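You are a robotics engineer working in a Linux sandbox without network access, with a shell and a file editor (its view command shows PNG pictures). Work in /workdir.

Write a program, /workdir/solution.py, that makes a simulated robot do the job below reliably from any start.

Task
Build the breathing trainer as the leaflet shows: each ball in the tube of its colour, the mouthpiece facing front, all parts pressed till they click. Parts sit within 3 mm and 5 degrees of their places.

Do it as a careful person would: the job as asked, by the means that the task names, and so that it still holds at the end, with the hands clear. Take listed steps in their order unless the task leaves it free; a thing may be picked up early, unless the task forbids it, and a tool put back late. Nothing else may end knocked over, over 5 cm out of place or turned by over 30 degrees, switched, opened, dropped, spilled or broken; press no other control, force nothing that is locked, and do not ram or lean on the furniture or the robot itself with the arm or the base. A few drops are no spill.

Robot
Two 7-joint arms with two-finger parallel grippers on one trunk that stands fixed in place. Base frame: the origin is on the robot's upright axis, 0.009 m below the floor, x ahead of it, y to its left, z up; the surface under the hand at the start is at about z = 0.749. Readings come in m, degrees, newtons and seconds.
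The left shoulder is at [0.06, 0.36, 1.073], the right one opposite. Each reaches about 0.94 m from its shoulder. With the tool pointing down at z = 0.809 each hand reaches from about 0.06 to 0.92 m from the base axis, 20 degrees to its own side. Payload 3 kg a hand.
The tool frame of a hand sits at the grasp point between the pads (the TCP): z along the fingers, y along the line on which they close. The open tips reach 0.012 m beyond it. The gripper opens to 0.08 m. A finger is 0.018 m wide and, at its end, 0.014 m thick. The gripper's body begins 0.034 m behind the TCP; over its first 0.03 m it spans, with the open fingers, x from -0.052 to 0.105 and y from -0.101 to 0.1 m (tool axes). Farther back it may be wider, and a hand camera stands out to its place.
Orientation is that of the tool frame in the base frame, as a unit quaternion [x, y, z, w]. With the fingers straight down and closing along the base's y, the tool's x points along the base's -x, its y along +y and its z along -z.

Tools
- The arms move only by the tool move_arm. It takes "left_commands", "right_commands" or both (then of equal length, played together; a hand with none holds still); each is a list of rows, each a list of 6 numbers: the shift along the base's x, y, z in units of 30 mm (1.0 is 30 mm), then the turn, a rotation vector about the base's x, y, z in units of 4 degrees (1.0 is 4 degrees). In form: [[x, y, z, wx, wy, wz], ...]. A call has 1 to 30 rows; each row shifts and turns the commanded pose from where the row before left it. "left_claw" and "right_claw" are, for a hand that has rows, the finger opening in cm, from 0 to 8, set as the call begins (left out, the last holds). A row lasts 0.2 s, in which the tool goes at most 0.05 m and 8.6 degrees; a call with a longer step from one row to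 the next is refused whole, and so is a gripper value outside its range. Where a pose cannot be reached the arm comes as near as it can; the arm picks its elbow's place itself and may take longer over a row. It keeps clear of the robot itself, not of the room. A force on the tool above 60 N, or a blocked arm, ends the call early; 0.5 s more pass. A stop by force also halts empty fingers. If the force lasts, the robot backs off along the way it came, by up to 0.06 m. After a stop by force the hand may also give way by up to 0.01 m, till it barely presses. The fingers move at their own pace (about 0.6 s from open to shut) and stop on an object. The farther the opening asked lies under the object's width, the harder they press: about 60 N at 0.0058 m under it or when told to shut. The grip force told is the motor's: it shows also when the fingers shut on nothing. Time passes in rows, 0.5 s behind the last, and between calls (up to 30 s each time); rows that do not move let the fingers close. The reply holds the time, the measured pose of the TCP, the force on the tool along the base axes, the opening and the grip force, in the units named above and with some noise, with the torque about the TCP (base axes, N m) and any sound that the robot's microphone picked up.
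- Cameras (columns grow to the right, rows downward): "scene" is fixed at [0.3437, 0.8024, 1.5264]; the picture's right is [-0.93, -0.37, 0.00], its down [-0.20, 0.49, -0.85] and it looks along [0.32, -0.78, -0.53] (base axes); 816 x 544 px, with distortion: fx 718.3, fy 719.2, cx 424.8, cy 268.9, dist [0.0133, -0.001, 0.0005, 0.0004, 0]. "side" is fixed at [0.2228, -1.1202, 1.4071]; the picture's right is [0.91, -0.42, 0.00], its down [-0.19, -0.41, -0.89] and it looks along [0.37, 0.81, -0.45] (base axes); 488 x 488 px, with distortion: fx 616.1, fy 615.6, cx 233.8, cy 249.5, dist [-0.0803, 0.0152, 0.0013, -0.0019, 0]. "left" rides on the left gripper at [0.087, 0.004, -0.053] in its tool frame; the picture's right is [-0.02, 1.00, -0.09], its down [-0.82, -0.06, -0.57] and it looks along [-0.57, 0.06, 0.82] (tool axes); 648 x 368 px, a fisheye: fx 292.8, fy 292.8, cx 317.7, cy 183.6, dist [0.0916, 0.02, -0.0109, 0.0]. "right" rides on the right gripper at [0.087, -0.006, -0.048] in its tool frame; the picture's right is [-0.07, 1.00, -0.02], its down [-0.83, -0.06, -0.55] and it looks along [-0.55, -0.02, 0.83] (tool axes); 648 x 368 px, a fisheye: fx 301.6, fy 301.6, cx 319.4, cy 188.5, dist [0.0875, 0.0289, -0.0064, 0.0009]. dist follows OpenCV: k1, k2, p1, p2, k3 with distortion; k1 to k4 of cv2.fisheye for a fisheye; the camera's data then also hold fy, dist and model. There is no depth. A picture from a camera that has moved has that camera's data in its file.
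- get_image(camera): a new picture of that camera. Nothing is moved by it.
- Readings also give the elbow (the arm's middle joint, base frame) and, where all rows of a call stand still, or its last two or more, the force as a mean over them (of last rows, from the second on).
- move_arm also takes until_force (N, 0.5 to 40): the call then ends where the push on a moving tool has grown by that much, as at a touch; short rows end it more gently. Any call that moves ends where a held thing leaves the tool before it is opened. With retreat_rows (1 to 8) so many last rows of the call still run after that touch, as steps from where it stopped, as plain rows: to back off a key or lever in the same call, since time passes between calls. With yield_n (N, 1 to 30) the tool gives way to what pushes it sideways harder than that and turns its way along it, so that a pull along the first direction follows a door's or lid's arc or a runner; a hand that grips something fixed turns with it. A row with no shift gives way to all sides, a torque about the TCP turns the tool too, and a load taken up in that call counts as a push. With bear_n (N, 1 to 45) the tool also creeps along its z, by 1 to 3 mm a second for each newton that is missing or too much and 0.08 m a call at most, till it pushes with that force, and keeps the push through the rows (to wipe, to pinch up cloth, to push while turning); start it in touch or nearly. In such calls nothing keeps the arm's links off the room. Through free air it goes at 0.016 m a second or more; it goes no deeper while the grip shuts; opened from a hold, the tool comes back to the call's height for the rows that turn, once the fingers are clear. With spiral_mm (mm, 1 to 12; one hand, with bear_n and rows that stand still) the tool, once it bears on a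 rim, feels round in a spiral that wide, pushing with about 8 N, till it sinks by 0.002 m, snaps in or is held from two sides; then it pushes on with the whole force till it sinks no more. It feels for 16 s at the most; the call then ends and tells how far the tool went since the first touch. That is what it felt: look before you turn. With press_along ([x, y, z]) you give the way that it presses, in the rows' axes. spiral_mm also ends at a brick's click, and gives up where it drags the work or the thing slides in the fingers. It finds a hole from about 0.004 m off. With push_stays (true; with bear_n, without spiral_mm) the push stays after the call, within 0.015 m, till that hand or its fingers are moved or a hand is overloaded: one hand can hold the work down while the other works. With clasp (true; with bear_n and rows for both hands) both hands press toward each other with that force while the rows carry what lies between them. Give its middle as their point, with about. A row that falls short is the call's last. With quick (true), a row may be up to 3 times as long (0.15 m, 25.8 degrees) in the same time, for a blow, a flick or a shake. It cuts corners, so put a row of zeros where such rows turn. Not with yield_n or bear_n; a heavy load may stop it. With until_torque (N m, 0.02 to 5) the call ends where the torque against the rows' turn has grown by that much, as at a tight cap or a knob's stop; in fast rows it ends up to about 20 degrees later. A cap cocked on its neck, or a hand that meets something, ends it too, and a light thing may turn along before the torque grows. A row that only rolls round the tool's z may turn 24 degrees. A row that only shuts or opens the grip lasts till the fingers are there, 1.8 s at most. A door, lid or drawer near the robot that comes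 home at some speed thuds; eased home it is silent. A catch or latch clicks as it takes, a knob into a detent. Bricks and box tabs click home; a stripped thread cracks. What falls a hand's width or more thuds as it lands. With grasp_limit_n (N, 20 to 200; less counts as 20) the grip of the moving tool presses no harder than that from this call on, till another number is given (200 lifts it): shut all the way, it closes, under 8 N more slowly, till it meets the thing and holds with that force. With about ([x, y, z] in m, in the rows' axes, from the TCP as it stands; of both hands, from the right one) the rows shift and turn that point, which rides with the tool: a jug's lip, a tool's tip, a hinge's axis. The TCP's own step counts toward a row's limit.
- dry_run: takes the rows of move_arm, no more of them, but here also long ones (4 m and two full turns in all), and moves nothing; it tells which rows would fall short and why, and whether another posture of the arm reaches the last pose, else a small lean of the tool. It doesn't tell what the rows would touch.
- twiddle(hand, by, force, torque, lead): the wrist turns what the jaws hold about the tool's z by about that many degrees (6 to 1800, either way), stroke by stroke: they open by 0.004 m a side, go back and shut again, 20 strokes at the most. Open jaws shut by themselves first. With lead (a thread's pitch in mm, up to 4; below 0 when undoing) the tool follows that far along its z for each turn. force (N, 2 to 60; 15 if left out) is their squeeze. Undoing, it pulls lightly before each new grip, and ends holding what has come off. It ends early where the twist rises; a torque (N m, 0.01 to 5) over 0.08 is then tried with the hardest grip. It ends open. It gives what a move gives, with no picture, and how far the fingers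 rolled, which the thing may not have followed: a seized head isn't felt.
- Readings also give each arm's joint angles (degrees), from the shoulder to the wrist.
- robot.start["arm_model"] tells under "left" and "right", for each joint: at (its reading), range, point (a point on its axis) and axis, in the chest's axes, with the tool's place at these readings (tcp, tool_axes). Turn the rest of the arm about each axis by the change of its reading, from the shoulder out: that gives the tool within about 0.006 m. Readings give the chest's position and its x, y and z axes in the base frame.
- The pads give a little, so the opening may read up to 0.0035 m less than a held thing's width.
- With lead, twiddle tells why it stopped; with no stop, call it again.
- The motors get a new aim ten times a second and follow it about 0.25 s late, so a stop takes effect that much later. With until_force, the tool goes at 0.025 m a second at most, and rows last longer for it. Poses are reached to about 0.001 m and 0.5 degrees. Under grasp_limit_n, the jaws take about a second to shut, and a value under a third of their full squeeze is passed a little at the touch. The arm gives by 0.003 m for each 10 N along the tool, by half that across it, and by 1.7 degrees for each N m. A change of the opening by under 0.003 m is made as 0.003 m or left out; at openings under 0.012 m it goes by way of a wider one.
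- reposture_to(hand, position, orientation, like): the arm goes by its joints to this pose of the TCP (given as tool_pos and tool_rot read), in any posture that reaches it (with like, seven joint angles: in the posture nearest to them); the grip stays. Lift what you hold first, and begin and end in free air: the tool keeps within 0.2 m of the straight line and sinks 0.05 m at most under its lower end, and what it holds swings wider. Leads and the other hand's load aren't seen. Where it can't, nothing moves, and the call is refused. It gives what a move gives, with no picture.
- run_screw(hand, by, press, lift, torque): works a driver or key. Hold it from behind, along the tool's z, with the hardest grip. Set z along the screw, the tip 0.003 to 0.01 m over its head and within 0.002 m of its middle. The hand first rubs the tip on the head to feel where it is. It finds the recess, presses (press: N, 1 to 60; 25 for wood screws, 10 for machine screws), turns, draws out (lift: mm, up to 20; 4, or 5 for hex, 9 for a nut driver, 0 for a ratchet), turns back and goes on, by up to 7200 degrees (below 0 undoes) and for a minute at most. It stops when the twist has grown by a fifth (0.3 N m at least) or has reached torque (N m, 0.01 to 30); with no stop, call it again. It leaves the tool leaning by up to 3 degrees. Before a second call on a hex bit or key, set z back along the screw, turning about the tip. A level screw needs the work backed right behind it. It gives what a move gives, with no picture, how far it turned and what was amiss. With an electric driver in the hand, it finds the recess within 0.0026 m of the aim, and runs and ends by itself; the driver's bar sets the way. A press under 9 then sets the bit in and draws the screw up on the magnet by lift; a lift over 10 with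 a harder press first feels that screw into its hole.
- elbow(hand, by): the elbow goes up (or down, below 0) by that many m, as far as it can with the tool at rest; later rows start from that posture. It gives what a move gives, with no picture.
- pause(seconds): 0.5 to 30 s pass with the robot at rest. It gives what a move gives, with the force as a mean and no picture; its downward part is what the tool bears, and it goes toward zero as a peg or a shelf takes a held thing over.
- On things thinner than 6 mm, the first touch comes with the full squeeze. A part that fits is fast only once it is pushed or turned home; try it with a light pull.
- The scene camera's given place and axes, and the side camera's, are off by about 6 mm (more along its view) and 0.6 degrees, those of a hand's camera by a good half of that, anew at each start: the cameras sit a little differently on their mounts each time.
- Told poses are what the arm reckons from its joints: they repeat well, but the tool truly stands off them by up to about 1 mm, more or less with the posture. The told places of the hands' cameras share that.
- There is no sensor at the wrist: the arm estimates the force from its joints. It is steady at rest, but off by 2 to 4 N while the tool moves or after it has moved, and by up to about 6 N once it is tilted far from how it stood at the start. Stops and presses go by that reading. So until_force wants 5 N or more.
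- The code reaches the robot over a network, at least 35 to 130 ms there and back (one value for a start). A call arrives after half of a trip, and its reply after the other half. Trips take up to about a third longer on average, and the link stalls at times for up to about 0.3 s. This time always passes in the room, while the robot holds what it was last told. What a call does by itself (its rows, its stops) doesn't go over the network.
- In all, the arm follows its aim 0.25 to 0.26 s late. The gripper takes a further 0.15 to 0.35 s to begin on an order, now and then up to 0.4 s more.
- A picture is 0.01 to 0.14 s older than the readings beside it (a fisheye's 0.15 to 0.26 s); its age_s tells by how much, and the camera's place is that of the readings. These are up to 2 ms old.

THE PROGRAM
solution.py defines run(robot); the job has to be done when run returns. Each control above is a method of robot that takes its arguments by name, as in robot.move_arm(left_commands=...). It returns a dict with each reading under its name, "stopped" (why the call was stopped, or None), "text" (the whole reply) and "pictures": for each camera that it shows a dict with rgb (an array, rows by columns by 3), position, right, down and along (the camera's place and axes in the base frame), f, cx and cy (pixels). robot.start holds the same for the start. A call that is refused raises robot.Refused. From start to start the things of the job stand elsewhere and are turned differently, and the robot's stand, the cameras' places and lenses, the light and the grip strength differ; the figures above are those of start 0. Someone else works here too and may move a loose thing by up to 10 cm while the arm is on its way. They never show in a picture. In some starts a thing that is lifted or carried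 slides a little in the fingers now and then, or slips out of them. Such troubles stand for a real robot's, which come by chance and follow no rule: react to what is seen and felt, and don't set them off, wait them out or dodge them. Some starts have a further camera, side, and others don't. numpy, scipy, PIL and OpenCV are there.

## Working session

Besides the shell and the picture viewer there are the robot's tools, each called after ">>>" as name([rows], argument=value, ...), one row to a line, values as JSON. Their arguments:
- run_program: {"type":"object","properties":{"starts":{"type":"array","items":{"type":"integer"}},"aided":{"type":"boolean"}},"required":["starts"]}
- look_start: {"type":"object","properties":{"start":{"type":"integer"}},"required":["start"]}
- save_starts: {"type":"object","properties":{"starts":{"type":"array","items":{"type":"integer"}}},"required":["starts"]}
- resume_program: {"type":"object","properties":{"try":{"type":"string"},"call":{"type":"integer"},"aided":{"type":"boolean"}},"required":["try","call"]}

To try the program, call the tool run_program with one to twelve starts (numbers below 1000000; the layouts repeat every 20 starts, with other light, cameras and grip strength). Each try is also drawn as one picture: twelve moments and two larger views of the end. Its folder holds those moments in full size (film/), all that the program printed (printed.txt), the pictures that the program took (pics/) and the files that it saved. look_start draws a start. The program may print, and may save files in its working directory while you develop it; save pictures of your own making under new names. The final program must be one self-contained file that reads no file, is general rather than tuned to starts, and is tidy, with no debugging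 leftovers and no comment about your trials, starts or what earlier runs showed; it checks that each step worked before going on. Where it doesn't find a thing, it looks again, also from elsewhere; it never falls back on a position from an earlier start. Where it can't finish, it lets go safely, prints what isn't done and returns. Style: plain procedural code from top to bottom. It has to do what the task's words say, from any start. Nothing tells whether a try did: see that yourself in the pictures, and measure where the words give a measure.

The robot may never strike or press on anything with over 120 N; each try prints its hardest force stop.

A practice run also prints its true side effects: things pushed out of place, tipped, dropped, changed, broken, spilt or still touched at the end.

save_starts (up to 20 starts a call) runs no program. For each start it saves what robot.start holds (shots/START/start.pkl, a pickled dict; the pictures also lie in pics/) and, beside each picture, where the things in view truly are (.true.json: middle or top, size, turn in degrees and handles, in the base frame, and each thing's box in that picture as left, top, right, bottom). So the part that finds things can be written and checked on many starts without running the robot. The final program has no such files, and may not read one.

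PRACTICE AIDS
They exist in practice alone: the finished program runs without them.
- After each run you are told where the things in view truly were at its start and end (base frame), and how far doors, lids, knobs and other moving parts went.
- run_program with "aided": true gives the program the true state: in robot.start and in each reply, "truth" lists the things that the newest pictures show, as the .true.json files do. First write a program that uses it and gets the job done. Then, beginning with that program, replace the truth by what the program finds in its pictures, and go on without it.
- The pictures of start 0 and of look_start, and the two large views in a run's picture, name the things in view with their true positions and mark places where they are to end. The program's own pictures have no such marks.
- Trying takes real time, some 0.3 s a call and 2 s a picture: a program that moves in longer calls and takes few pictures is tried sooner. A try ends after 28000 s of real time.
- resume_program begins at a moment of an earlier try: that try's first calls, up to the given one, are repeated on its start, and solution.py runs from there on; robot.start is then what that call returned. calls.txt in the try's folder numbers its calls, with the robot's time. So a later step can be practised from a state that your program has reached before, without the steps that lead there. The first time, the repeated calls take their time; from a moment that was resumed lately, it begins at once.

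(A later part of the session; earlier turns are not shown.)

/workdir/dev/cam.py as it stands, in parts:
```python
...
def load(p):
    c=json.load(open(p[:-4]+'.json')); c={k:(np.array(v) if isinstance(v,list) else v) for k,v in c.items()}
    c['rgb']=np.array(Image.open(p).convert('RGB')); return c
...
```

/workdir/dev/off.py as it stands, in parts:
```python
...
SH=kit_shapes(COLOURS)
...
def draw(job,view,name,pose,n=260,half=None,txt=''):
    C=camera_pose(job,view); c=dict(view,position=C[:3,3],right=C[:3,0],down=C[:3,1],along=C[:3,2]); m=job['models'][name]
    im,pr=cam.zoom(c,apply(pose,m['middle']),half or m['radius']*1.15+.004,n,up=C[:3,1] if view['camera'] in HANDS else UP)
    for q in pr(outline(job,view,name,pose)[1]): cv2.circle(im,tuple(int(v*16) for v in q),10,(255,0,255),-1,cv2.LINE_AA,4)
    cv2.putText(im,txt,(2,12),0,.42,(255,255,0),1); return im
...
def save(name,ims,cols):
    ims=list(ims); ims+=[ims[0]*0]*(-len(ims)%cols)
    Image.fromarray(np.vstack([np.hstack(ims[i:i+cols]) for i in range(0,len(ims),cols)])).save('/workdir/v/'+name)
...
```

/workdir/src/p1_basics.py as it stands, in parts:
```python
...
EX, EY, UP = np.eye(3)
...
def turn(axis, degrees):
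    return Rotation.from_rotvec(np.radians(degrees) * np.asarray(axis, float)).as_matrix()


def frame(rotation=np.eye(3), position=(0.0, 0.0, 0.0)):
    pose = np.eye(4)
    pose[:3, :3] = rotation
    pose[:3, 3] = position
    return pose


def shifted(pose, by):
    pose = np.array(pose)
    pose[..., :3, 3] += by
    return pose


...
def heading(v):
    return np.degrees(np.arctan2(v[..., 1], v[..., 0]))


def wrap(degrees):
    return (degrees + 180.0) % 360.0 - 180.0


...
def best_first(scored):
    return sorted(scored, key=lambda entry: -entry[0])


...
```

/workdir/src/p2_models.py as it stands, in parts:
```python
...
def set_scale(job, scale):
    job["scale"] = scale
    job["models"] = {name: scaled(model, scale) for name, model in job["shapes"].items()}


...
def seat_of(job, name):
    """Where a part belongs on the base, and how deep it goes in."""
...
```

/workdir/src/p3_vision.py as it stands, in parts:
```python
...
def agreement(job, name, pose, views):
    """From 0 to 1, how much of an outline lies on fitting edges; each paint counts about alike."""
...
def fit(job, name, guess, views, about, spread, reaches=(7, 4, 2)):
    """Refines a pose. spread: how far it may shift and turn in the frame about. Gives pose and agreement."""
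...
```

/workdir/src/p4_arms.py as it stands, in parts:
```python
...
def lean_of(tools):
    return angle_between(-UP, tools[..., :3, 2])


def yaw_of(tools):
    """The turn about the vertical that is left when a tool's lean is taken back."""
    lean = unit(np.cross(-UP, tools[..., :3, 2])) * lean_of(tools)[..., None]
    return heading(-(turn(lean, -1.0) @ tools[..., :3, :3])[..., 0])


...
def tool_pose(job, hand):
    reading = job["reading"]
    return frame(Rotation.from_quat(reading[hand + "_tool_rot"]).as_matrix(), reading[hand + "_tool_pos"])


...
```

```bash
cd /workdir && grep -n "mouthpiece" -A14 src/p2_models.py | sed -n 1,80p; cat > dev/t14.py <<'E'
exec(open('/workdir/dev/off.py').read())
ims=[]
for f in sorted(glob.glob('runs/02[5-8]_start*/d*_seated_mouthpiece.pkl')):
    job,TR,(n,v)=pickle.load(open(f,'rb')); job['shapes']=SH; set_scale(job,job['scale'])
    seat,depth=seat_of(job,n)
    spread=(0.0005,0.0005,0.005,3.0,3.0,10.0)
    ag,pose=best_first(fit(job,n,shifted(seat,r*UP),v,seat,spread,(10,7,4,2))[::-1] for r in (0,.004,.008))[0]
    print(f[5:30],len(v),f"{ag:.2f} est rel {wrap(heading(pose[:3,0])-heading(seat[:3,0])):.1f} true rel {TR['mouthpiece']['yaw']-TR['trainer base']['yaw']:.1f}")
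E
python dev/t14.py
```

```text
25:         "filter": (PORT_Y, DECK, 14.0), "mouthpiece": (PORT_Y, 58.0, 14.0)}  # y, z and depth
26-SPOUT = frame(turn(EX, 55.0), (0.0, 0.0, 24.6))
27-
28-
29-def circle(radius, z, x=0.0, y=0.0, count=32):
30-    a = np.arange(count) * 2 * np.pi / count
31-    return np.stack([x + radius * np.cos(a), y + radius * np.sin(a), np.full(count, z)], 1)
32-
33-
34-def lathe(profile, x=0.0, y=0.0):
35-    return np.vstack([circle(radius, z, x, y) for radius, z in profile])
36-
37-
38-def sphere(radius, z):
39-    a = np.radians(np.arange(-82.5, 83, 15))
--
167:def mouthpiece_shape():
168-    pieces = [solid(lathe([(14.3, 0), (14.3, 18), (11.5, 20.3)]), "teal"),
169-              solid(sphere(10.5, 23), "teal"),
170-              solid(np.vstack([spout_oval(9.9, 8.4, 0), spout_oval(12.6, 8.8, 14), spout_oval(13.9, 9.2, 30)]), "teal"),
171-              solid(np.vstack([spout_oval(14.7, 10.3, 29.5), spout_oval(14.7, 10.3, 32)]), "teal"),
172-              printed(spout_oval(11.8, 7.8, 32), "teal", SPOUT[:3, 2]),
173-              printed(circle(12.3, 0), "teal", -UP)]
174-    on_back = [turn(SPOUT[:3, 2], roll) @ turn(EX, 142) @ UP for roll in (0, -25, 25, -55, 55, -90, 90)]
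175:    return shape("mouthpiece", pieces, [patch(pieces[k], 50) for k in (0, 2, 3)], ("teal", (0, -8, 25), 20), [UP] + on_back)
176-
177-
178-def scaled(model, scale):
179-    """A shape in metres, at this kit's size."""
180-    k = scale / 1000
181-    result = dict(model, **{key: model[key] * k for key in ("at", "step", "corners", "middle", "radius", "skin")})
182-    for key in ("solids", "opaque"):
183-        result[key] = [planes * [1, 1, 1, k] for planes in model[key]]
184-    result["screens"] = result["opaque"]
185-    result["patches"] = [(points * k, normals, paint) for points, normals, paint in model["patches"]]
186-    paint, place, radius = model["beacon"]
187-    result["beacon"] = (paint, np.array(place) * k, radius * k)
188-    return result
189-
--
195:    shapes.update({"mouthpiece": mouthpiece_shape(), "filter": filter_shape()})
196-    shapes.update({colour + " ball": ball_shape(colour) for colour in COLOURS})
197-    return shapes
198-
199-
200-def set_scale(job, scale):
201-    job["scale"] = scale
202-    job["models"] = {name: scaled(model, scale) for name, model in job["shapes"].items()}
203-
204-
205-def set_fitted(job, names, unproven=()):
206-    """Notes what is fitted to the base. From now on it is seen as part of the base; unproven parts only hide it."""
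207-    base = scaled(job["shapes"]["base"], job["scale"])
208-    job["fitted"] = list(dict.fromkeys([*names, *unproven]))
209-    set_pose(job, "base", job["poses"]["base"])
025_start0/d1338_seated_m 2 0.70 est rel 3.0 true rel 3.0
025_start1/d1041_seated_m 2 0.77 est rel -1.3 true rel 0.0
025_start13/d0824_seated_ 2 0.73 est rel -1.2 true rel -1.0
025_start3/d0775_seated_m 2 0.74 est rel -0.2 true rel -1.0
025_start5/d1052_seated_m 2 0.68 est rel 0.5 true rel 0.0
025_start5/d1087_seated_m 2 0.74 est rel 0.6 true rel 1.0
026_start17/d0768_seated_ 2 0.69 est rel -0.4 true rel -1.0
026_start18/d0840_seated_ 2 0.67 est rel -0.2 true rel -1.0
026_start19/d0971_seated_ 2 0.58 est rel 1.1 true rel 1.0
026_start2/d0959_seated_m 2 0.74 est rel -1.0 true rel -1.0
026_start4/d0831_seated_m 2 0.68 est rel -0.5 true rel 0.0
026_start6/d0912_seated_m 2 0.67 est rel -0.5 true rel 15.0
026_start7/d0928_seated_m 2 0.75 est rel -0.5 true rel 0.0
026_start8/d0955_seated_m 2 0.68 est rel 0.3 true rel -1.0
026_start8/d0990_seated_m 2 0.71 est rel 0.5 true rel -1.0
026_start9/d0863_seated_m 2 0.72 est rel 0.0 true rel 0.0
027_start16/d0167_seated_ 2 0.67 est rel -0.0 true rel 0.0
028_start20/d0988_seated_ 2 0.71 est rel -0.3 true rel 0.0
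028_start23/d0837_seated_ 2 0.72 est rel -9.7 true rel -10.0
028_start27/d0961_seated_ 2 0.77 est rel -0.9 true rel -1.0
028_start28/d0850_seated_ 2 0.69 est rel -0.4 true rel 0.0
028_start30/d0945_seated_ 2 0.66 est rel -1.5 true rel 0.0
028_start30/d0977_seated_ 2 0.76 est rel -0.6 true rel -1.0
028_start31/d0851_seated_ 2 0.68 est rel 0.5 true rel 0.0
028_start32/d0801_seated_ 2 0.64 est rel 1.1 true rel 1.0
028_start32/d0834_seated_ 2 0.65 est rel 0.9 true rel 0.0
028_start34/d0923_seated_ 2 0.63 est rel 9.6 true rel 10.0
028_start35/d0924_seated_ 2 0.69 est rel 1.1 true rel 1.0
028_start36/d0912_seated_ 2 0.53 est rel 0.5 true rel 0.0
```

```bash
cd /workdir && cat > dev/t15.py <<'E'
exec(open('/workdir/dev/off.py').read())
ims=[]
for f in sorted(glob.glob('runs/02[5-8]_start*/d*_hold_mouthpiece.pkl')):
    job,TR,(n,h,v)=pickle.load(open(f,'rb')); job['shapes']=SH; set_scale(job,job['scale'])
    t=TR['mouthpiece']; tool=tool_pose(job,h); p=tool@job['held'][h]['pose']
    if p[2,2]<.95 or np.linalg.norm((seat_of(job,n)[0]-p)[:2,3])>.04: continue
    res=[]
    for yaw in (0,-8,8,-16,16):
        q,a=fit(job,n,p@frame(turn(UP,yaw)),v,p,(.0003,.0003,.0003,.3,.3,5),(9,6,4,2)); res.append((a,q))
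    a,q=best_first(res)[0]
    print(f[5:25],h,len(v),f"{agreement(job,n,p,v):.2f} {a:.2f} before {wrap(heading(p[:3,0])-t['yaw']):.1f} after {wrap(heading(q[:3,0])-t['yaw']):.1f} lean {lean_of(tool):.0f} yaw {yaw_of(tool):.0f}")
    if '028' in f: ims.append(draw(job,v[0],n,q,txt=f[5:22]))
save('a.png',ims,5)
E
python dev/t15.py
```

```text
025_start0/d1310_hol right 1 0.62 0.69 before -3.6 after -0.4 lean 30 yaw 164
025_start1/d1014_hol right 1 0.56 0.64 before 0.5 after 14.9 lean 20 yaw -180
025_start13/d0795_ho right 1 0.61 0.74 before 1.5 after 0.3 lean 50 yaw -179
025_start3/d0736_hol right 1 0.74 0.76 before 0.1 after 1.7 lean 19 yaw 1
025_start5/d1015_hol right 1 0.65 0.65 before -0.5 after 7.0 lean 20 yaw 179
026_start17/d0744_ho left 1 0.66 0.69 before -0.3 after -1.0 lean 20 yaw 1
026_start18/d0801_ho right 1 0.65 0.73 before 0.7 after 0.7 lean 10 yaw -179
026_start19/d0935_ho left 1 0.56 0.60 before -0.7 after -1.8 lean 20 yaw -180
026_start2/d0930_hol right 1 0.58 0.60 before 0.7 after -2.3 lean 20 yaw 179
026_start4/d0801_hol right 1 0.66 0.69 before 0.6 after -0.3 lean 20 yaw -1
026_start6/d0877_hol left 1 0.63 0.68 before -14.4 after -16.0 lean 20 yaw 180
026_start7/d0898_hol right 1 0.64 0.71 before 0.1 after -0.7 lean 10 yaw 179
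026_start8/d0919_hol left 1 0.59 0.59 before -0.1 after -3.0 lean 20 yaw -179
026_start9/d0827_hol right 1 0.62 0.68 before 0.6 after 1.5 lean 10 yaw 167
027_start16/d0136_ho left 1 0.59 0.63 before 0.2 after -1.6 lean 20 yaw 179
028_start20/d0958_ho left 1 0.56 0.64 before 0.7 after -1.6 lean 20 yaw 165
028_start23/d0810_ho right 1 0.41 0.65 before 10.2 after -0.6 lean 20 yaw 0
028_start27/d0923_ho left 1 0.66 0.69 before 0.8 after 0.3 lean 21 yaw -180
028_start28/d0812_ho left 1 0.61 0.68 before 0.2 after 0.3 lean 20 yaw -180
028_start30/d0907_ho left 1 0.64 0.65 before 0.7 after -1.2 lean 20 yaw 180
028_start31/d0815_ho right 1 0.66 0.68 before 0.1 after -0.1 lean 20 yaw -179
028_start32/d0769_ho right 1 0.61 0.63 before 0.2 after 1.0 lean 20 yaw 5
028_start34/d0900_ho left 1 0.66 0.71 before 0.5 after 1.3 lean 20 yaw 178
028_start35/d0891_ho right 1 0.55 0.57 before -0.4 after -7.2 lean 20 yaw -0
028_start36/d0874_ho left 1 0.36 0.36 before -0.3 after -4.5 lean 20 yaw 179
```

View /workdir/v/a.png

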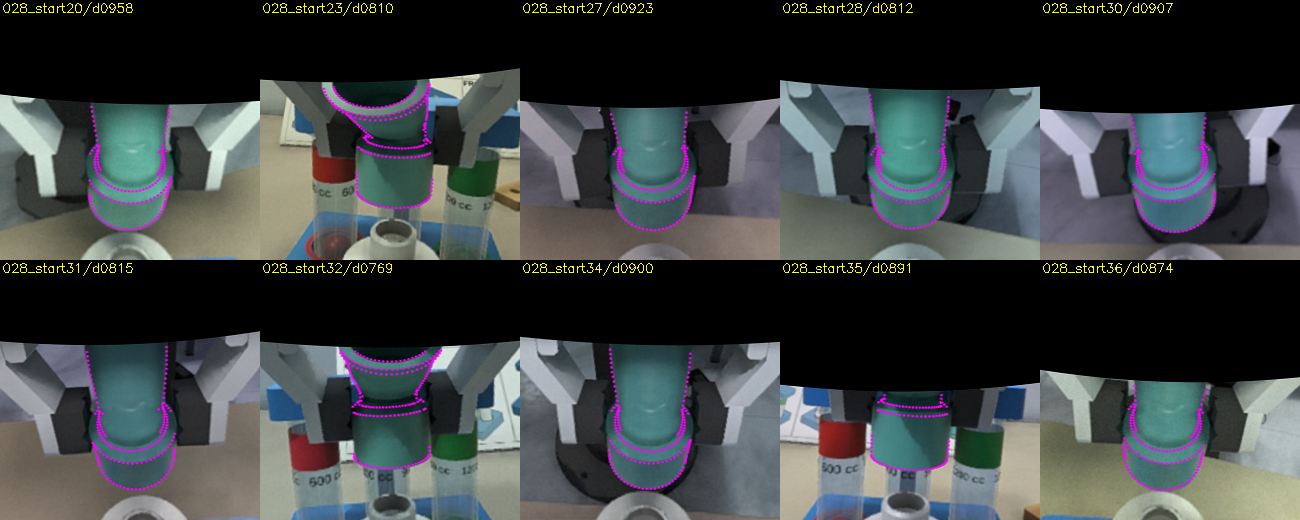

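```bash
cd /workdir && cat src/p6_find.py | sed -n 1,110p; grep -n -E "^ ?(89[3-9]|9[01][0-9]) " runs/028_start34/calls.txt | cut -c1-220; head -3 runs/028_start34/calls.txt | cut -c1-200
```

```text
# ---------------------------------------------------------------- looking

STATIONS = (((0.54, 0.44, 1.03), -10), ((0.55, 0.16, 1.03), -10), ((0.69, 0.09, 1.02), 2), ((0.70, 0.34, 1.02), 0))
SURE = {"base": 0.5, "top": 0.55, "tube": 0.51, "ball": 0.6, "filter": 0.5, "mouthpiece": 0.55}  # merits


def viewpoints(job, hand, point, distance):
    """Free tool poses from which a hand's camera sees a point: poses, directions to the camera and costs."""
    lens, tools, costs = job["lenses"][hand], [], []
    for yaw in range(0, 360, 20):
        for pitch in range(-30, 46, 15):
            rotation = tool_rotation(yaw, pitch)
            for aside, stretch in ((0, 1), (0, 1.35), (-0.4, 1), (0.4, 1), (0, 1.8)):
                target = apply(lens, unit([aside, -0.05, 1]) * distance * stretch)
                tools.append(frame(rotation, point - rotation @ target))
                costs.append(abs(aside) + 1.5 * (stretch - 1) + abs(pitch) / 150)
    tools, boxes = np.array(tools), hand_boxes(job, hand, 0.08)
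    joints, strain = inverse(job, hand, tools)
    costs = np.where(lowest_point(boxes, tools) > job["bench"] + 0.05, strain + costs, np.inf)
    tools, joints, costs = (values[np.isfinite(costs)] for values in (tools, joints, costs))
    sights, free = unit((tools @ lens)[:, :3, 3] - point), np.ones(len(tools), bool)
    for weight, points in [(0.7, obstacles(job))] + [(3.0, arm_points(job, holder)) for holder in job["held"]]:
        points = thinned(points, 0.01)
        gaps = np.minimum(clearance(boxes, tools, points, 0.045), arm_clearance(job, hand, joints, points))
        free &= gaps > 0.025
        costs += weight * ramp(gaps, 0.045, 0.0)
        around = points[np.abs(np.linalg.norm(points - point, axis=1) - 0.14) < 0.08] - point
        costs += weight * (unit(around) @ sights.T > np.cos(np.radians(10))).any(0)
    costs += np.abs(angle_between(sights, UP) - 35) / 40
    return tools[free], sights[free], costs[free]


def look(job, point, count, distance=0.2, hands=HANDS, side=(0.0, 0.0, 0.0)):
    """Pictures of a point from unlike directions, best from one side, by the hand that gets the best ones."""
    tours = []
    for hand in hands:
        tools, sights, costs = viewpoints(job, hand, point, distance)
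        costs, chosen = costs - sights @ side, []
        total = 2 * np.linalg.norm(tool_pose(job, hand)[:3, 3] - point)
        for _ in range(count if len(tools) else 0):
            chosen.append(costs.argmin())
            total += costs.min()
            costs = costs + 1.5 * ramp(angle_between(sights, sights[chosen[-1]]), 55, 0)
        if chosen:
            rolls = inverse(job, hand, tools[chosen])[0][:, 6]
            order = np.argsort(rolls * np.sign(rolls.mean() - joint_angles(job, hand)[6]))
            tours.append((total, hand, tools[chosen][order]))
    if not tours:
        return []
    _, hand, tools = cheapest(*tours)
    park(job, OTHER[hand])
    views = []
    for tool in tools:
        travel(job, hand, tool)
        if opening(job, hand) < 0.07:
            set_fingers(job, hand, 0.08)
        views.append(take_picture(job, hand))
    return views


def peek(job, hand, point, across=(0.0, 0.0, 0.0)):
    """Up to two pictures of a point, best across a direction, past the other arm, which stays where it is."""
    tools, sights, costs = viewpoints(job, hand, point, 0.22)
    costs, views = costs - sights @ (SIDE[hand] * EY - UP) + 3 * (sights @ across) ** 2, []
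    set_fingers(job, hand, 0.08)
    for _ in range(min(10, len(tools))):
        k = costs.argmin()
        costs += 1.5 * ramp(angle_between(sights, sights[k]), 55, 0)
        way = [tool_pose(job, hand)] + way_to(job, hand, tools[k])
        if in_reach(job, hand, way + [tools[k]]):
            follow(job, hand, way, tools[k])
            views.append(take_picture(job, hand))
            move(job, hand, way[::-1], 0.04)
        if len(views) == 2:
            break
    return views


def sweep(job, offsets):
    """Pictures of the whole bench from above: at each station, one for each offset."""
    groups = []
    for hand in HANDS:
        park(job, OTHER[hand])
        for station, pitch in STATIONS:
            groups.append([])
            for offset in offsets:
                travel(job, hand, frame(tool_rotation(0, pitch), np.add(station, offset) * [1, SIDE[hand], 1]))
                groups[-1].append(take_picture(job, hand))
    return groups


def inspect(job, name, lead):
    """Looks closely where a part may be, and follows it if it shows nearby. Gives merit, pose and pictures."""
    model = job["models"][name]
    for _ in range(3):
        set_pose(job, name, lead)
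        aim = middle_of(job, name) - 0.03 * UP * (name == "base")
        views = look(job, aim, 2, 0.23 if name == "base" else 0.18)
        found = best_first([rated(job, name, lead, views)] + search(job, name, views, aim))
        if found[0][0] < SURE[model["type"]]:
            views += look(job, aim, 2, 0.27, side=2 * UP)
            found = best_first([rated(job, name, found[0][1], views)] + search(job, name, views, aim)
                               + (search_tumbled(job, name, views, aim) if name != "base" else []))
        merit, lead = found[0]
        if merit < 0.25 or np.linalg.norm(apply(lead, model["middle"]) - middle_of(job, name)) < 0.03:
            break
    return merit, lead, views

893:893 1420.1 s move_arm
894:894 1421.5 s pause
895:895 1421.6 s get_image
896:896 1422.3 s dry_run
897:897 1428.4 s move_arm
898:898 1429.8 s move_arm
899:899 1431.2 s pause
900:900 1431.2 s get_image
901:901 1433.4 s move_arm
902:902 1434.5 s move_arm
903:903 1437.3 s move_arm
904:904 1438.0 s move_arm
905:905 1438.8 s move_arm
906:906 1439.6 s move_arm
907:907 1441.3 s move_arm
908:908 1442.9 s move_arm
909:909 1444.0 s pause
910:910 1445.7 s move_arm
911:911 1446.5 s move_arm
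912:912 1447.0 s dry_run
913:913 1453.7 s move_arm
914:914 1455.7 s move_arm
915:915 1456.4 s move_arm
916:916 1458.1 s move_arm
917:917 1459.5 s pause
918:918 1459.5 s get_image
919:919 1459.7 s dry_run
1 2.4 s dry_run
2 7.4 s move_arm
3 8.2 s move_arm
```

```bash
cd /workdir && cat dev/x.sh; cat src/p7_plan.py; sed -n '/^def call/,$p' src/p4_arms.py | head -90
```

```text
#!/bin/bash
cd /workdir; cat dev/harness.py dev/x_res.py /tmp/x.py > /tmp/h.py; dev/build.sh /tmp/h.py; python -m py_compile solution.py && echo ok


# ---------------------------------------------------------------- choosing grasps

ANY_TURN = range(0, 360, 15)
# Where a part can be gripped: place and width (mm), the hand's turns about the part's z, and a cost.
HANDLES = {
    "base": [((0, POST_Y, 94), 12.0, (off, 180 + off), abs(off) / 40) for off in range(-75, 91, 15)]
    + [((0, PORT_Y, 40), 21.8, ANY_TURN, 4.0)],
    "top": [((x, 0, 12), 58.0, (0, 180), abs(x) / 25) for x in (0, -20, 20, -42, 42)],
    "tube": [((0, 0, z), 29.0, ANY_TURN, 0.0) for z in (92, 75, 52, 30)],
    "ball": [((0, 0, 4), 21.0, ANY_TURN, 0.0)],
    "filter": [((0, 0, 25), 48.0, ANY_TURN, 0.0), ((0, 0, 49), 22.0, ANY_TURN, 0.5), ((0, 0, 2), 28.6, ANY_TURN, 1.0)],
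    "mouthpiece": [(apply(SPOUT, (0, 0, 18)), 27.0, (90, 270), 0.0)]
    + [((0, 0, 8), 28.6, ANY_TURN, 0.3), ((0, 0, 2), 28.6, ANY_TURN, 1.6)]
    + [((0, y, z), 28.6, (90, 270), (z - 16) / 5 + abs(y) / 10) for y in (0, -3) for z in (16, 18, 20, 22, 24, 26)],
}
PLAY = 0.011  # how much wider than a part the fingers open
HOVER = 0.06


def grasps_of(job, name):
    """A part's grasps in its frame. Those of one family differ only by a turn about a round part's axis.

    Only firm ones can push a part home: held by its spout, the mouthpiece cocks and jams."""
    model, rows = job["models"][name], []
    for k, (place, width, turns, cost) in enumerate(HANDLES[model["type"]]):
        place, width = np.array(place) * job["scale"] / 1000, width * job["scale"] / 1000
        pitches = range(-50, 51, 10) if model["type"] in ("ball", "base") else range(-170, 181, 10)
        tools = np.array([frame(tool_rotation(yaw, pitch), place) for pitch in pitches for yaw in turns])
        low, high = hand_boxes(job, "left", width + 0.004)
        free = ((clearance((low[:FINGER_BOXES], high[:FINGER_BOXES]), tools, model["skin"], 0.004) > 0)
                & (clearance((low[FINGER_BOXES:], high[FINGER_BOXES:]), tools, model["skin"], 0.004) > 0.003))
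        rows += [(tools[i], width, cost, 1000 * k + (i // len(turns) if model["round"] else i), abs(place[1]) < 0.005)
                 for i in np.nonzero(free)[0]]
    return dict(zip(("tool", "width", "cost", "family", "firm"), map(np.array, zip(*rows))))


def above_floor(job, name, pose, tools, widths):
    """Raises tool poses till the fingertips clear what a part rests on. Gives them and how far each rose."""
    floor = pose[2, 3] - 0.0062 * job["scale"] if "ball" in name else job["bench"] + 0.0015
    slopes = np.abs(tools[:, 2, :3])
    tips = tools[:, 2, 3] - slopes[:, 0] * 0.009 - slopes[:, 1] * (widths / 2 + 0.02) - slopes[:, 2] * FINGER_TIP
    rise = np.maximum(0.0, floor - tips)
    return shifted(tools, rise[:, None] * UP), rise


def pose_costs(job, hand, tools, widths, ways_in, points):
    """What tool poses cost in strain, lean and tightness, also along ways in; inf where they can't be taken."""
    costs = np.full(len(tools), np.inf)
    if len(tools):
        points = points[np.linalg.norm(points - tools[:, :3, 3].mean(0), axis=1) < 0.45]
    for width in np.unique(widths):
        low, high = hand_boxes(job, hand, width)
        low[FINGER_BOXES:] -= 0.003
        high[FINGER_BOXES:] += 0.003
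        gaps = lowest_point((low[FINGER_BOXES:], high[FINGER_BOXES:]), tools) - job["bench"]
        able = np.nonzero((widths == width) & (lean_of(tools) < 72) & (gaps > 0))[0]
        joints, strain = inverse(job, hand, tools[able])
        costs[able] = strain + (lean_of(tools[able]) / 45) ** 2
        able, joints = able[np.isfinite(strain)], joints[np.isfinite(strain)]
        if not len(able):
            continue
        gaps[able] = np.minimum(gaps[able], arm_clearance(job, hand, joints, points))
        near = points[cKDTree(tools[able, :2, 3]).query(points[:, :2])[0] < 0.22]
        for offset in [np.zeros(3)] + [share * way for way in ways_in for share in (0.3, 0.65, 1.0)]:
            gaps[able] = np.minimum(gaps[able], clearance((low, high), shifted(tools, offset)[able], near, 0.016))
            costs[able[gaps[able] < 0.0003]] = np.inf
            able = able[np.isfinite(costs[able])]
        for way in ways_in:
            costs[able] += 0.2 * inverse(job, hand, shifted(tools, way)[able])[1]
        costs[able] += 2 * ramp(gaps[able], 0.016, 0) ** 2
    return costs


def finger_ends(tools, widths):
    """Where the two fingers end, opened for parts of some widths."""
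    aside = tools[..., :3, 1] * (np.asarray(widths)[..., None] / 2 + 0.013)
    return np.array([tools[..., :3, 3] + FINGER_TIP * tools[..., :3, 2] + side * aside for side in (1, -1)])


def pick_costs(job, hand, name, grasps):
    """The tool poses that take a part where it is, and their costs; places where the fingers failed cost more."""
    pose = job["poses"][name]
    tools, rise = above_floor(job, name, pose, pose @ grasps["tool"], grasps["width"])
    slant = np.degrees(np.arcsin(np.minimum(1, np.abs(tools[:, 2, 1]))))
    costs = np.where((rise < 0.0095) & (slant < 40), grasps["cost"] + (slant / 15) ** 2, np.inf)
    able = np.isfinite(costs)
    doubtful = clutter_near(job, name, 0.03)  # stereo smears round a part's outline
    costs[able] += pose_costs(job, hand, tools[able], grasps["width"][able] + PLAY, [-HOVER * tools[able, :3, 2], 0.05 * UP],
                              obstacles(dict(job, clutter=job["clutter"][~doubtful]), name))
    ends = finger_ends(tools, grasps["width"])
    tips = np.vstack([ends - back * tools[:, :3, 2] for back in (0.012, 0.03)])
    costs += 0.2 * cKDTree(job["clutter"][doubtful]).query_ball_point(tips, 0.012, return_length=True).sum(0)
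    for miss in job["misses"]:
        costs += 1.5 * ((np.linalg.norm((ends - miss)[..., :2], axis=2) < 0.015) & (ends[..., 2] < miss[2] + 0.001)).sum(0)
    return tools, costs


def place_costs(job, hand, name, goal, grasps, able):
    """What it costs to set a part at a goal and let go, with each of the grasps that are able."""
    tools = above_floor(job, name, goal, goal @ grasps["tool"], grasps["width"])[0][able]
    costs = np.where(able, grasps["cost"], np.inf)
    costs[able] += pose_costs(job, hand, tools, grasps["width"][able] + 0.005,
                              [-0.05 * tools[:, :3, 2], 0.06 * UP], obstacles(job, name))
    return costs


def meeting(job, giver, give, take, places):
    """The cheapest pose, at one of some places, of a part that one hand gives by a grasp and the other takes."""
    across = unit((take[:3, 2] - give[:3, 2]) * SIDE[giver])
    downward = unit(take[:3, 2] + give[:3, 2] + 1e-4 * np.cross(across, give[:3, 1]))
    level = np.array([np.cross(downward, across), across, -downward])
    angles = np.array(list(product(range(0, 360, 30), (0, -25, 25), (0, -30, 30))))
    rotations = Rotation.from_euler("yxz", angles, degrees=True).as_matrix() @ level
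    poses = np.reshape([frame(rotation, place - rotation @ give[:3, 3]) for rotation in rotations for place in places],
                       (-1, 4, 4))
    costs = 2 * ramp(within_bench(job, poses[:, :3, 3]), 0.08, -0.02) + 6 * ((poses @ give)[:, 2, 3] - job["bench"] - 0.26)
    stands = [(giver, give), (OTHER[giver], take)]
    stands += [(hand, grasp @ frame(position=-HOVER * UP)) for hand, grasp in stands]
    points = thinned(obstacles(job), 0.01)
    for hand, grasp in stands:
        tools = poses @ grasp
        costs[(lean_of(tools) > 100) | (lowest_point(hand_boxes(job, hand, 0.08), tools) < job["bench"] + 0.03)] = np.inf
        able = np.isfinite(costs)
        joints, strain = inverse(job, hand, tools[able])
        strain[arm_clearance(job, hand, joints, points) < 0.02] = np.inf
        costs[able] += 0.5 * strain + (lean_of(tools[able]) / 180) ** 2
    for k in np.argsort(costs)[:min(200, np.isfinite(costs).sum())]:
        if all(clearance(hand_boxes(job, hand, 0.08), [poses[k] @ grasp], points)[0] > 0.025 for hand, grasp in stands):
            return costs[k], poses[k]
    return np.inf, None


def hand_gaps(job, giver, give, given, takes, taken):
    """For poses of the taking hand, its least gap to the giving one, with their fingers open or shut on these widths."""
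    points = apply(give, np.vstack([hand_points(job, giver, given + play) for play in (0.0, PLAY)]))
    return np.min([clearance(hand_boxes(job, OTHER[giver], taken + play), takes, points, 0.02) for play in (0.0, PLAY)], 0)


def plan_handover(job, giver, give, width, grasps, costs, tries):
    """How the other hand best takes over, given what its grasps cost: cost, grasp's index and part's pose."""
    apart = angle_between(grasps["tool"][:, :3, 2], give[:3, 2])
    costs = np.where(apart > 75, costs + ramp(apart, 110, 75), np.inf)
    for taken in np.unique(grasps["width"]):
        able = np.isfinite(costs) & (grasps["width"] == taken)
        gaps = hand_gaps(job, giver, give, width, grasps["tool"][able], taken)
        costs[able] += np.where(gaps > 0.003, 1.5 * ramp(gaps, 0.02, 0) ** 2, np.inf)
    best = (np.inf, None, None)
    places = [(x, y, job["bench"] + 0.26) for x, y in ((0.6, 0.0), (0.6, 0.12), (0.6, -0.12), (0.66, 0.0))]
    for k in np.argsort(costs)[:tries]:
        if costs[k] + 0.3 < best[0]:
            cost, pose = meeting(job, giver, give, grasps["tool"][k], places)
            best = cheapest(best, (cost + costs[k], k, pose))
    return best


def least_by_family(grasps, costs):
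    least = np.full(grasps["family"].max() + 1, np.inf)
    np.minimum.at(least, grasps["family"], costs)
    return least[grasps["family"]]


def plan_route(job, name, goals, may_hand_over, firmly=False):
    """The cheapest way to pick a part up so that it can be set at one of some goals (cost and pose), or None."""
    grasps, best = grasps_of(job, name), {"cost": np.inf}
    goals, usable = sorted(goals, key=lambda goal: goal[0]), grasps["firm"] | (not firmly)
    picks = {hand: pick_costs(job, hand, name, grasps) for hand in HANDS}

    def route(cost, hand, k, onward=None):
        grasp = np.linalg.inv(job["poses"][name]) @ picks[hand][0][k]
        found = {"cost": cost, "hand": hand, "grasp": grasp, "width": grasps["width"][k], "onward": onward}
        return found if cost < best["cost"] else best

    for goal_cost, goal in goals:
        for hand, (_, costs) in picks.items():
            able = usable & (goal_cost + least_by_family(grasps, costs) < best["cost"])
            costs = goal_cost + costs + least_by_family(grasps, place_costs(job, hand, name, goal, grasps, able))
            best = route(costs.min(), hand, costs.argmin())
    for hand, (tools, costs) in picks.items() if may_hand_over and goals else []:
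        if costs.min() + 3 < best["cost"]:
            onward = least_by_family(grasps, np.min([cost + place_costs(job, OTHER[hand], name, goal, grasps, usable)
                                                     for cost, goal in goals[:8]], 0))
            for k in np.argsort(costs)[:40]:
                if costs[k] + onward.min() + 3.5 < best["cost"]:
                    give = np.linalg.inv(job["poses"][name]) @ tools[k]
                    cost = plan_handover(job, hand, give, grasps["width"][k], grasps, onward, 4)[0]
                    best = route(costs[k] + cost + 2.5, hand, k, (grasps, onward))
    return best if np.isfinite(best["cost"]) else None


def placing(job, hand, goals):
    """The cheapest of some goals for what a hand holds, as it sits in the fingers: cost and tool pose."""
    hold, best = job["held"][hand], (np.inf, None)
    name, model = hold["name"], job["models"][hold["name"]]
    grasp = np.linalg.inv(hold["pose"])
    tools = np.array([frame(turn(UP, yaw)) @ grasp for yaw in (range(0, 360, 10) if model["round"] else [0])])
    grasps = {"tool": tools, "width": np.full(len(tools), hold["width"]), "cost": 0.0}
    for goal_cost, goal in sorted(goals, key=lambda goal: goal[0]):
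        if goal_cost < best[0]:
            placed, rise = above_floor(job, name, goal, goal @ tools, grasps["width"])
            costs = goal_cost + place_costs(job, hand, name, goal, grasps, rise < 0.008) + 200 * rise
            best = cheapest(best, (costs.min(), placed[costs.argmin()]))
    return best


def fingertip_pose(job, spots, width, points, pitches, yaws=ANY_TURN, ways=()):
    """The cheapest way to set the fingertips' lowest edge on one of some spots: cost, hand and tool pose."""
    tools = np.array([frame(tool_rotation(yaw, pitch), spot) @ frame(position=(-0.009 * np.sign(pitch), 0, -FINGER_TIP))
                      for spot in spots for yaw in yaws for pitch in pitches])
    best = (np.inf, None, None)
    for hand in HANDS:
        costs = pose_costs(job, hand, tools, np.full(len(tools), width), [0.04 * UP, *ways], points)
        costs += np.linalg.norm(tool_pose(job, hand)[:3, 3] - spots[0])
        best = cheapest(best, (costs.min(), hand, tools[costs.argmin()]))
    return best
def call(job, control, **arguments):
    """Uses a control, and keeps track of the readings, of clicks and of what the hands hold."""
    reply = getattr(job["robot"], control)(**arguments)
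    job["reading"] = dict(job["reading"], **reply)
    job["clicked"] |= any(sound in str(reply.get("heard")) for sound in ("snap", "click"))
    for hand, hold in job["held"].items():
        job["poses"][hold["name"]] = tool_pose(job, hand) @ hold["pose"]
    return reply


def tool_pose(job, hand):
    reading = job["reading"]
    return frame(Rotation.from_quat(reading[hand + "_tool_rot"]).as_matrix(), reading[hand + "_tool_pos"])


def joint_angles(job, hand):
    return np.array(job["reading"][hand + "_joint angles"])


def opening(job, hand):
    return job["reading"][hand + "_grip_width"]


def force_on(job, hand):
    """The force on a tool, less what was read just before it last felt its way down."""
    return job["reading"][hand + "_ft_force"] - job["idle"]


def rows_along(start, path, pace):
    rows = []
    for goal in path:
        way, twist = (goal - start)[:3, 3], twist_between(start, goal)
        count = int(max(np.linalg.norm(way) / pace, np.linalg.norm(twist) / 8.0)) + 1
        rows += [(np.append(way / 0.03, twist / 4.0) / count).tolist()] * count
        start = goal
    return rows


def move(job, hand, path, pace=0.03, **options):
    """Moves the tool through poses. Tells whether it got through without a stop."""
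    rows = rows_along(tool_pose(job, hand), path, pace)
    for first in range(0, len(rows), 30):
        if call(job, "move_arm", **{hand + "_commands": rows[first:first + 30]}, **options)["stopped"]:
            return False
    return True


def in_reach(job, hand, path):
    """Asks the arm whether it can follow a path from its present posture."""
    path = [path[k] for k in np.unique(np.linspace(0, len(path) - 1, 30).round().astype(int))]
    rows = [np.append((b - a)[:3, 3] / 0.03, twist_between(a, b) / 4.0).tolist()
            for a, b in zip([tool_pose(job, hand)] + path, path)]
    return "fall short" not in call(job, "dry_run", **{hand + "_commands": rows})["text"]


def set_fingers(job, hand, width, **options):
    centimetres = float(np.clip(100 * width, 0.0, 8.0))
    call(job, "move_arm", **{hand + "_commands": [[0.0] * 6], hand + "_claw": centimetres}, **options)


def take_picture(job, camera):
    call(job, "pause", seconds=0.8)  # a picture is older than the readings beside it
    return make_view(job, camera, call(job, "get_image", camera=camera)["pictures"][camera])
```

```bash
cd /workdir && sed -n '/^def obstacles/,$p' src/p5_room.py; sed -n '/^def locate/,$p' src/p6_find.py | head -40; sed -n '205,260p' src/p2_models.py
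```

```text
def obstacles(job, *but):
    """Points on the clutter and on the parts that are not in a hand."""
    but += tuple(hold["name"] for hold in job["held"].values())
    return np.vstack([job["clutter"]] + [apply(pose, job["models"][name]["skin"])
                                         for name, pose in job["poses"].items() if name not in but])


def lowest_point(boxes, tools):
    low, high = boxes
    upward = tools[:, 2, :3]
    return tools[:, 2, 3] + (upward @ (low + high).T - np.abs(upward) @ (high - low).T).min(1) / 2


def clearance(boxes, tools, points, enough=0.03):
    """For each tool pose, the least gap between points and boxes that ride on the tool."""
    low, high = boxes
    middle, half = (low.min(0) + high.max(0)) / 2, (high.max(0) - low.min(0)) / 2 + enough
    gaps = np.full(len(tools), enough)
    for k, tool in enumerate(tools):
        local = unapply(tool, points)
        for axis in (2, 0, 1):
            local = local[np.abs(local[:, axis] - middle[axis]) < half[axis]]
        beyond = np.maximum(low.T[..., None] - local.T[:, None], local.T[:, None] - high.T[..., None])
        gaps[k] = (np.linalg.norm(np.maximum(beyond, 0), axis=0) + np.minimum(beyond.max(0), 0)).min(initial=enough)
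    return gaps


def forearm_line(job, hand, joints):
    tools, _, places = forward(job["arms"][hand], joints)
    return np.array([tools[:, :3, 3] - 0.21 * tools[:, :3, 2]] + list(np.linspace(places[:, 4], places[:, 3], 6)[:4]))


def arm_clearance(job, hand, joints, points):
    """For each posture, the least gap that wrist and forearm leave to points and to the bench."""
    line = forearm_line(job, hand, joints)
    gaps = cKDTree(points).query(line, eps=0.05, distance_upper_bound=0.13)[0]
    return np.minimum(gaps, line[..., 2] - job["bench"]).min(0) - 0.085


# ---------------------------------------------------------------- moving about

def hand_points(job, hand, width):
    low, high = hand_boxes(job, hand, width)
    lattices = [np.meshgrid(*(np.linspace(a, b, int((b - a) / (0.005 if k < FINGER_BOXES else 0.014)) + 2)
                              for a, b in zip(low[k], high[k]))) for k in range(len(low))]
    return np.vstack([np.stack(lattice, -1).reshape(-1, 3) for lattice in lattices])


def arm_points(job, hand):
    """Points on a hand, its wrist and its forearm as they stand."""
    balls = forearm_line(job, hand, joint_angles(job, hand)[None]) + thinned(sphere(0.075, 0), 0.03)
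    return np.vstack([apply(tool_pose(job, hand), hand_points(job, hand, opening(job, hand))), balls.reshape(-1, 3)])


def free_heights(job, hand, tools, floor):
    """For tool poses, the height from which hand and load pass over what is under them, and over a floor."""
    points, heights = obstacles(job), np.full(GRID.shape[:2], floor)
    np.maximum.at(heights, cell_of(points), points[:, 2])
    heights = cv2.dilate(heights, cv2.getStructuringElement(cv2.MORPH_ELLIPSE, (11, 11)))
    body = [thinned(hand_points(job, hand, opening(job, hand)), 0.01), thinned(sphere(0.075, -0.21), 0.02)]
    if hand in job["held"]:
        hold = job["held"][hand]
        body.append(thinned(apply(hold["pose"], job["models"][hold["name"]]["skin"]), 0.007))
    body = np.vstack(body)
    placed = (apply(tool, body) for tool in tools)
    return tools[:, 2, 3] + 0.02 + np.array([np.max(heights[cell_of(points)] - points[:, 2]) for points in placed])


def cheapest_cells(costs, first, last):
    """The cheapest chain of neighbouring cells between two cells of a grid."""
    total = np.full(costs.shape, np.inf)
    total[last] = 0.0
    steps = np.hypot(*np.mgrid[-1:2, -1:2])
    for _ in range(2 * sum(costs.shape)):
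        total = np.minimum(total, costs + ndimage.grey_erosion(total, structure=-steps, mode="constant", cval=np.inf))
    chain, padded = [first], np.pad(total, 1, constant_values=np.inf)
    while chain[-1] != last:
        row, column = chain[-1]
        down, right = divmod((padded[row:row + 3, column:column + 3] + steps + 9e9 * (steps == 0)).argmin(), 3)
        chain.append((row + down - 1, column + right - 1))
    return tuple(np.array(chain).T)


def overhead(job, hand, tool, height):
    """A reachable pose at a height over a tool pose, drawn in as far as needed, and its joint angles."""
    inward = -unit(shoulder_to_wrist(job["arms"][hand], tool) * [1, 1, 0])
    tools = np.array([shifted(tool, UP * max(0.0, height - tool[2, 3]) + inward * pull)
                      for pull in (0.0, 0.01, 0.025, -0.025, 0.05, -0.05, 0.1)])
    joints, strain = inverse(job, hand, tools)
    k = np.isfinite(strain).argmax()
    return tools[k], joints[k]


def way_to(job, hand, goal):
    """Poses that lead to above a goal, clear of the other arm. A load goes low, and round things rather than over."""
    start, loaded = tool_pose(job, hand), hand in job["held"]
    ends = inverse(job, hand, [start, goal])[0]
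    line = np.linspace(*ends, int(np.abs((ends[1] - ends[0]) / [1.7, 2.5, 2.5, 2.5, 6, 6, 7]).max()) + 2)
    line = forward(job["arms"][hand], line)[0]
    line[0], line[-1] = start, goal
    aside = np.cross(UP, goal[:3, 3] - start[:3, 3])
    floor = job["bench"] + 0.12 * (not loaded and np.linalg.norm(aside) > 0.1)
    other = thinned(arm_points(job, OTHER[hand]), 0.02)
    for spread in (0, 9):
        offsets = 0.02 * np.arange(-spread, spread + 1)
        tools = np.vstack([shifted(line, offset * unit(aside)) for offset in offsets])
        needed = free_heights(job, hand, tools, floor)
        near_ends = [end[2, 3] - (3 if loaded else 1) * np.linalg.norm((tools - end)[:, :2, 3], axis=1)
                     for end in (start, goal)]
        tools[:, 2, 3] = np.max([needed] + near_ends, 0, initial=0 if loaded else min(start[2, 3], goal[2, 3]))
        joints, strain = inverse(job, hand, tools)
        gaps = np.minimum(clearance(hand_boxes(job, hand, opening(job, hand)), tools, other),
                          arm_clearance(job, hand, joints, other))
        costs = np.minimum(strain, 50) + 50 * ramp(gaps, 0.02, -0.01) + 40 * (needed - needed.min())
        if loaded:
            costs += 10 * ramp(within_bench(job, tools[:, :3, 3]), 0.04, -0.02)
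        chain = cheapest_cells(costs.reshape(len(offsets), -1), (spread, 0), (spread, len(line) - 1))
        way = tools.reshape(len(offsets), -1, 4, 4)[chain]
        if costs.max() < (1.5 if loaded else 12):
            break
    way[:, 2, 3] = ndimage.grey_closing(ndimage.maximum_filter1d(way[:, 2, 3], 3), 5)
    return list(way)


def steer(job, hand, goal, **options):
    """Goes straight to a pose and takes out what is left of the error."""
    for _ in range(3):
        if not move(job, hand, [goal], **options):
            raise Setback("the %s hand was stopped on its way" % hand)
        tool = tool_pose(job, hand)
        if np.linalg.norm(tool[:3, 3] - goal[:3, 3]) < 0.0015 and np.abs(tool - goal).max() < 0.015:
            return
    raise Setback("the %s hand falls short of a pose" % hand)


def reposture(job, hand, tool, joints):
    call(job, "reposture_to", hand=hand, position=tool[:3, 3].tolist(), like=joints.tolist(),
         orientation=Rotation.from_matrix(tool[:3, :3]).as_quat().tolist())


def follow(job, hand, way, goal):
    """Goes along a way, and from its end gently down to a goal."""
    way = way + [shifted(goal, min(0.02, way[-1][2, 3] - goal[2, 3]) * UP)]
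    if not move(job, hand, way, 0.022 if hand in job["held"] else 0.04):
        raise Setback("the %s hand was stopped on its way" % hand)
    steer(job, hand, goal, until_force=12)


def travel(job, hand, goal):
    """Takes a hand to a pose, past whatever stands between."""
    way = way_to(job, hand, goal)
    if not in_reach(job, hand, way + [goal]):
        move(job, hand, [overhead(job, hand, way[0], job["bench"] + 0.34)[0]])
        reposture(job, hand, *overhead(job, hand, goal, job["bench"] + 0.34))
        way = way[-1:]
    follow(job, hand, way, goal)


def park(job, hand):
    """Takes a hand out of the way, and its arm back to the usual posture."""
    place = frame(tool_rotation(25 * SIDE[hand]), (0.56, 0.6 * SIDE[hand], job["bench"] + 0.33))
    if np.abs(tool_pose(job, hand) - place).max() > 0.02:
        travel(job, hand, place)
        joints = inverse(job, hand, place)[0][0]
        if np.abs(joint_angles(job, hand) - joints).max() > 35:
            reposture(job, hand, place, joints)
            steer(job, hand, place)
def locate(job, name):
    """Finds a part that stands or lies loose. Gives the pictures that show it."""
    sure, last = SURE[job["models"][name]["type"]], job["poses"].get(name)
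    best = (sure - 0.08, last, [])
    for lead in leads_to(job, name, last):
        best = best_first([best, inspect(job, name, lead)])[0]
        if best[0] > sure - 0.04:
            break
    if best[1] is not None:
        set_pose(job, name, best[1])
    if not best[2]:
        raise Setback("the %s is not to be seen" % name)
    clear_clutter(job, name)
    return best[2]


# ---------------------------------------------------------------- surveying the bench

def crowded(points, count, radius):
    return points[cKDTree(points).query(points, count + 1)[0][:, -1] < radius]


def clutter_near(job, name, margin):
    near = np.linalg.norm(job["clutter"] - middle_of(job, name), axis=1) < job["models"][name]["radius"] + margin
    near[near] = gap_to(job, name, job["clutter"][near]) < margin
    return near


def clear_clutter(job, name):
    """Takes a part's own points out of the clutter."""
    job["clutter"] = job["clutter"][~clutter_near(job, name, 0.009)]


def map_clutter(job, clouds):
    """Keeps the stereo points that are on no part as obstacles, and the outline of the bench's proven area."""
    clouds = [cloud[(cloud[:, 2] > job["bench"] + 0.007) & (cloud[:, 0] > 0.42)] for cloud in clouds]
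    points = np.vstack(clouds)
    witnesses = sum(cKDTree(cloud).query(points)[0] < 0.006 for cloud in clouds)
    job["clutter"] = thinned(np.vstack([points[witnesses > 1]] + [crowded(cloud, 6, 0.012) for cloud in clouds]), 0.004)
    for name in job["poses"]:
def set_fitted(job, names, unproven=()):
    """Notes what is fitted to the base. From now on it is seen as part of the base; unproven parts only hide it."""
    base = scaled(job["shapes"]["base"], job["scale"])
    job["fitted"] = list(dict.fromkeys([*names, *unproven]))
    set_pose(job, "base", job["poses"]["base"])
    for name in job["fitted"]:
        model, seat = job["models"][name], unapply(job["poses"]["base"], job["poses"][name][:3, 3])
        base["screens"] = base["screens"] + [planes @ frame(position=-seat) for planes in model["opaque"]]
        if name not in unproven and "ball" not in name:
            for key in ("at", "step", "face1", "face2", "outward", "kind", "paint"):
                base[key] = np.concatenate([base[key], model[key] + seat if key == "at" else model[key]])
            base["patches"] += [(points + seat, normals, paint) for points, normals, paint in model["patches"]
                                if paint != "clear"]
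    job["models"]["base"] = base


def resting(job, name, rotation, place):
    """The pose of a part that lies on the bench with its middle over a place."""
    model = job["models"][name]
    position = np.array([place[0], place[1], 0.0]) - rotation @ model["middle"]
    position[2] = job["bench"] - (model["corners"] @ rotation[2]).min()
    return frame(rotation, position)


def middle_of(job, name):
    return apply(job["poses"][name], job["models"][name]["middle"])


def gap_to(job, name, points):
    """About how far points are outside a part."""
    local = unapply(job["poses"][name], points)
    return np.min([(local @ planes[:, :3].T + planes[:, 3]).max(-1) for planes in job["models"][name]["solids"]], 0)


def seat_of(job, name):
    """Where a part belongs on the base, and how deep it goes in."""
    colour, kind = name.split()[0], job["models"][name]["type"]
    x = PITCH * (job["order"].index(colour) - 1) if colour in COLOURS else 0.0
    y, z, depth = SEATS[kind]
    millimetre = job["scale"] / 1000
    return job["poses"]["base"] @ frame(position=np.array([x, y, z]) * millimetre), depth * millimetre


def set_pose(job, name, pose):
    """Notes a part's pose; what is fitted to the base goes with it."""
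    job["poses"][name] = pose
    for fitted in job["fitted"]:
        job["poses"][fitted] = seat_of(job, fitted)[0]
```

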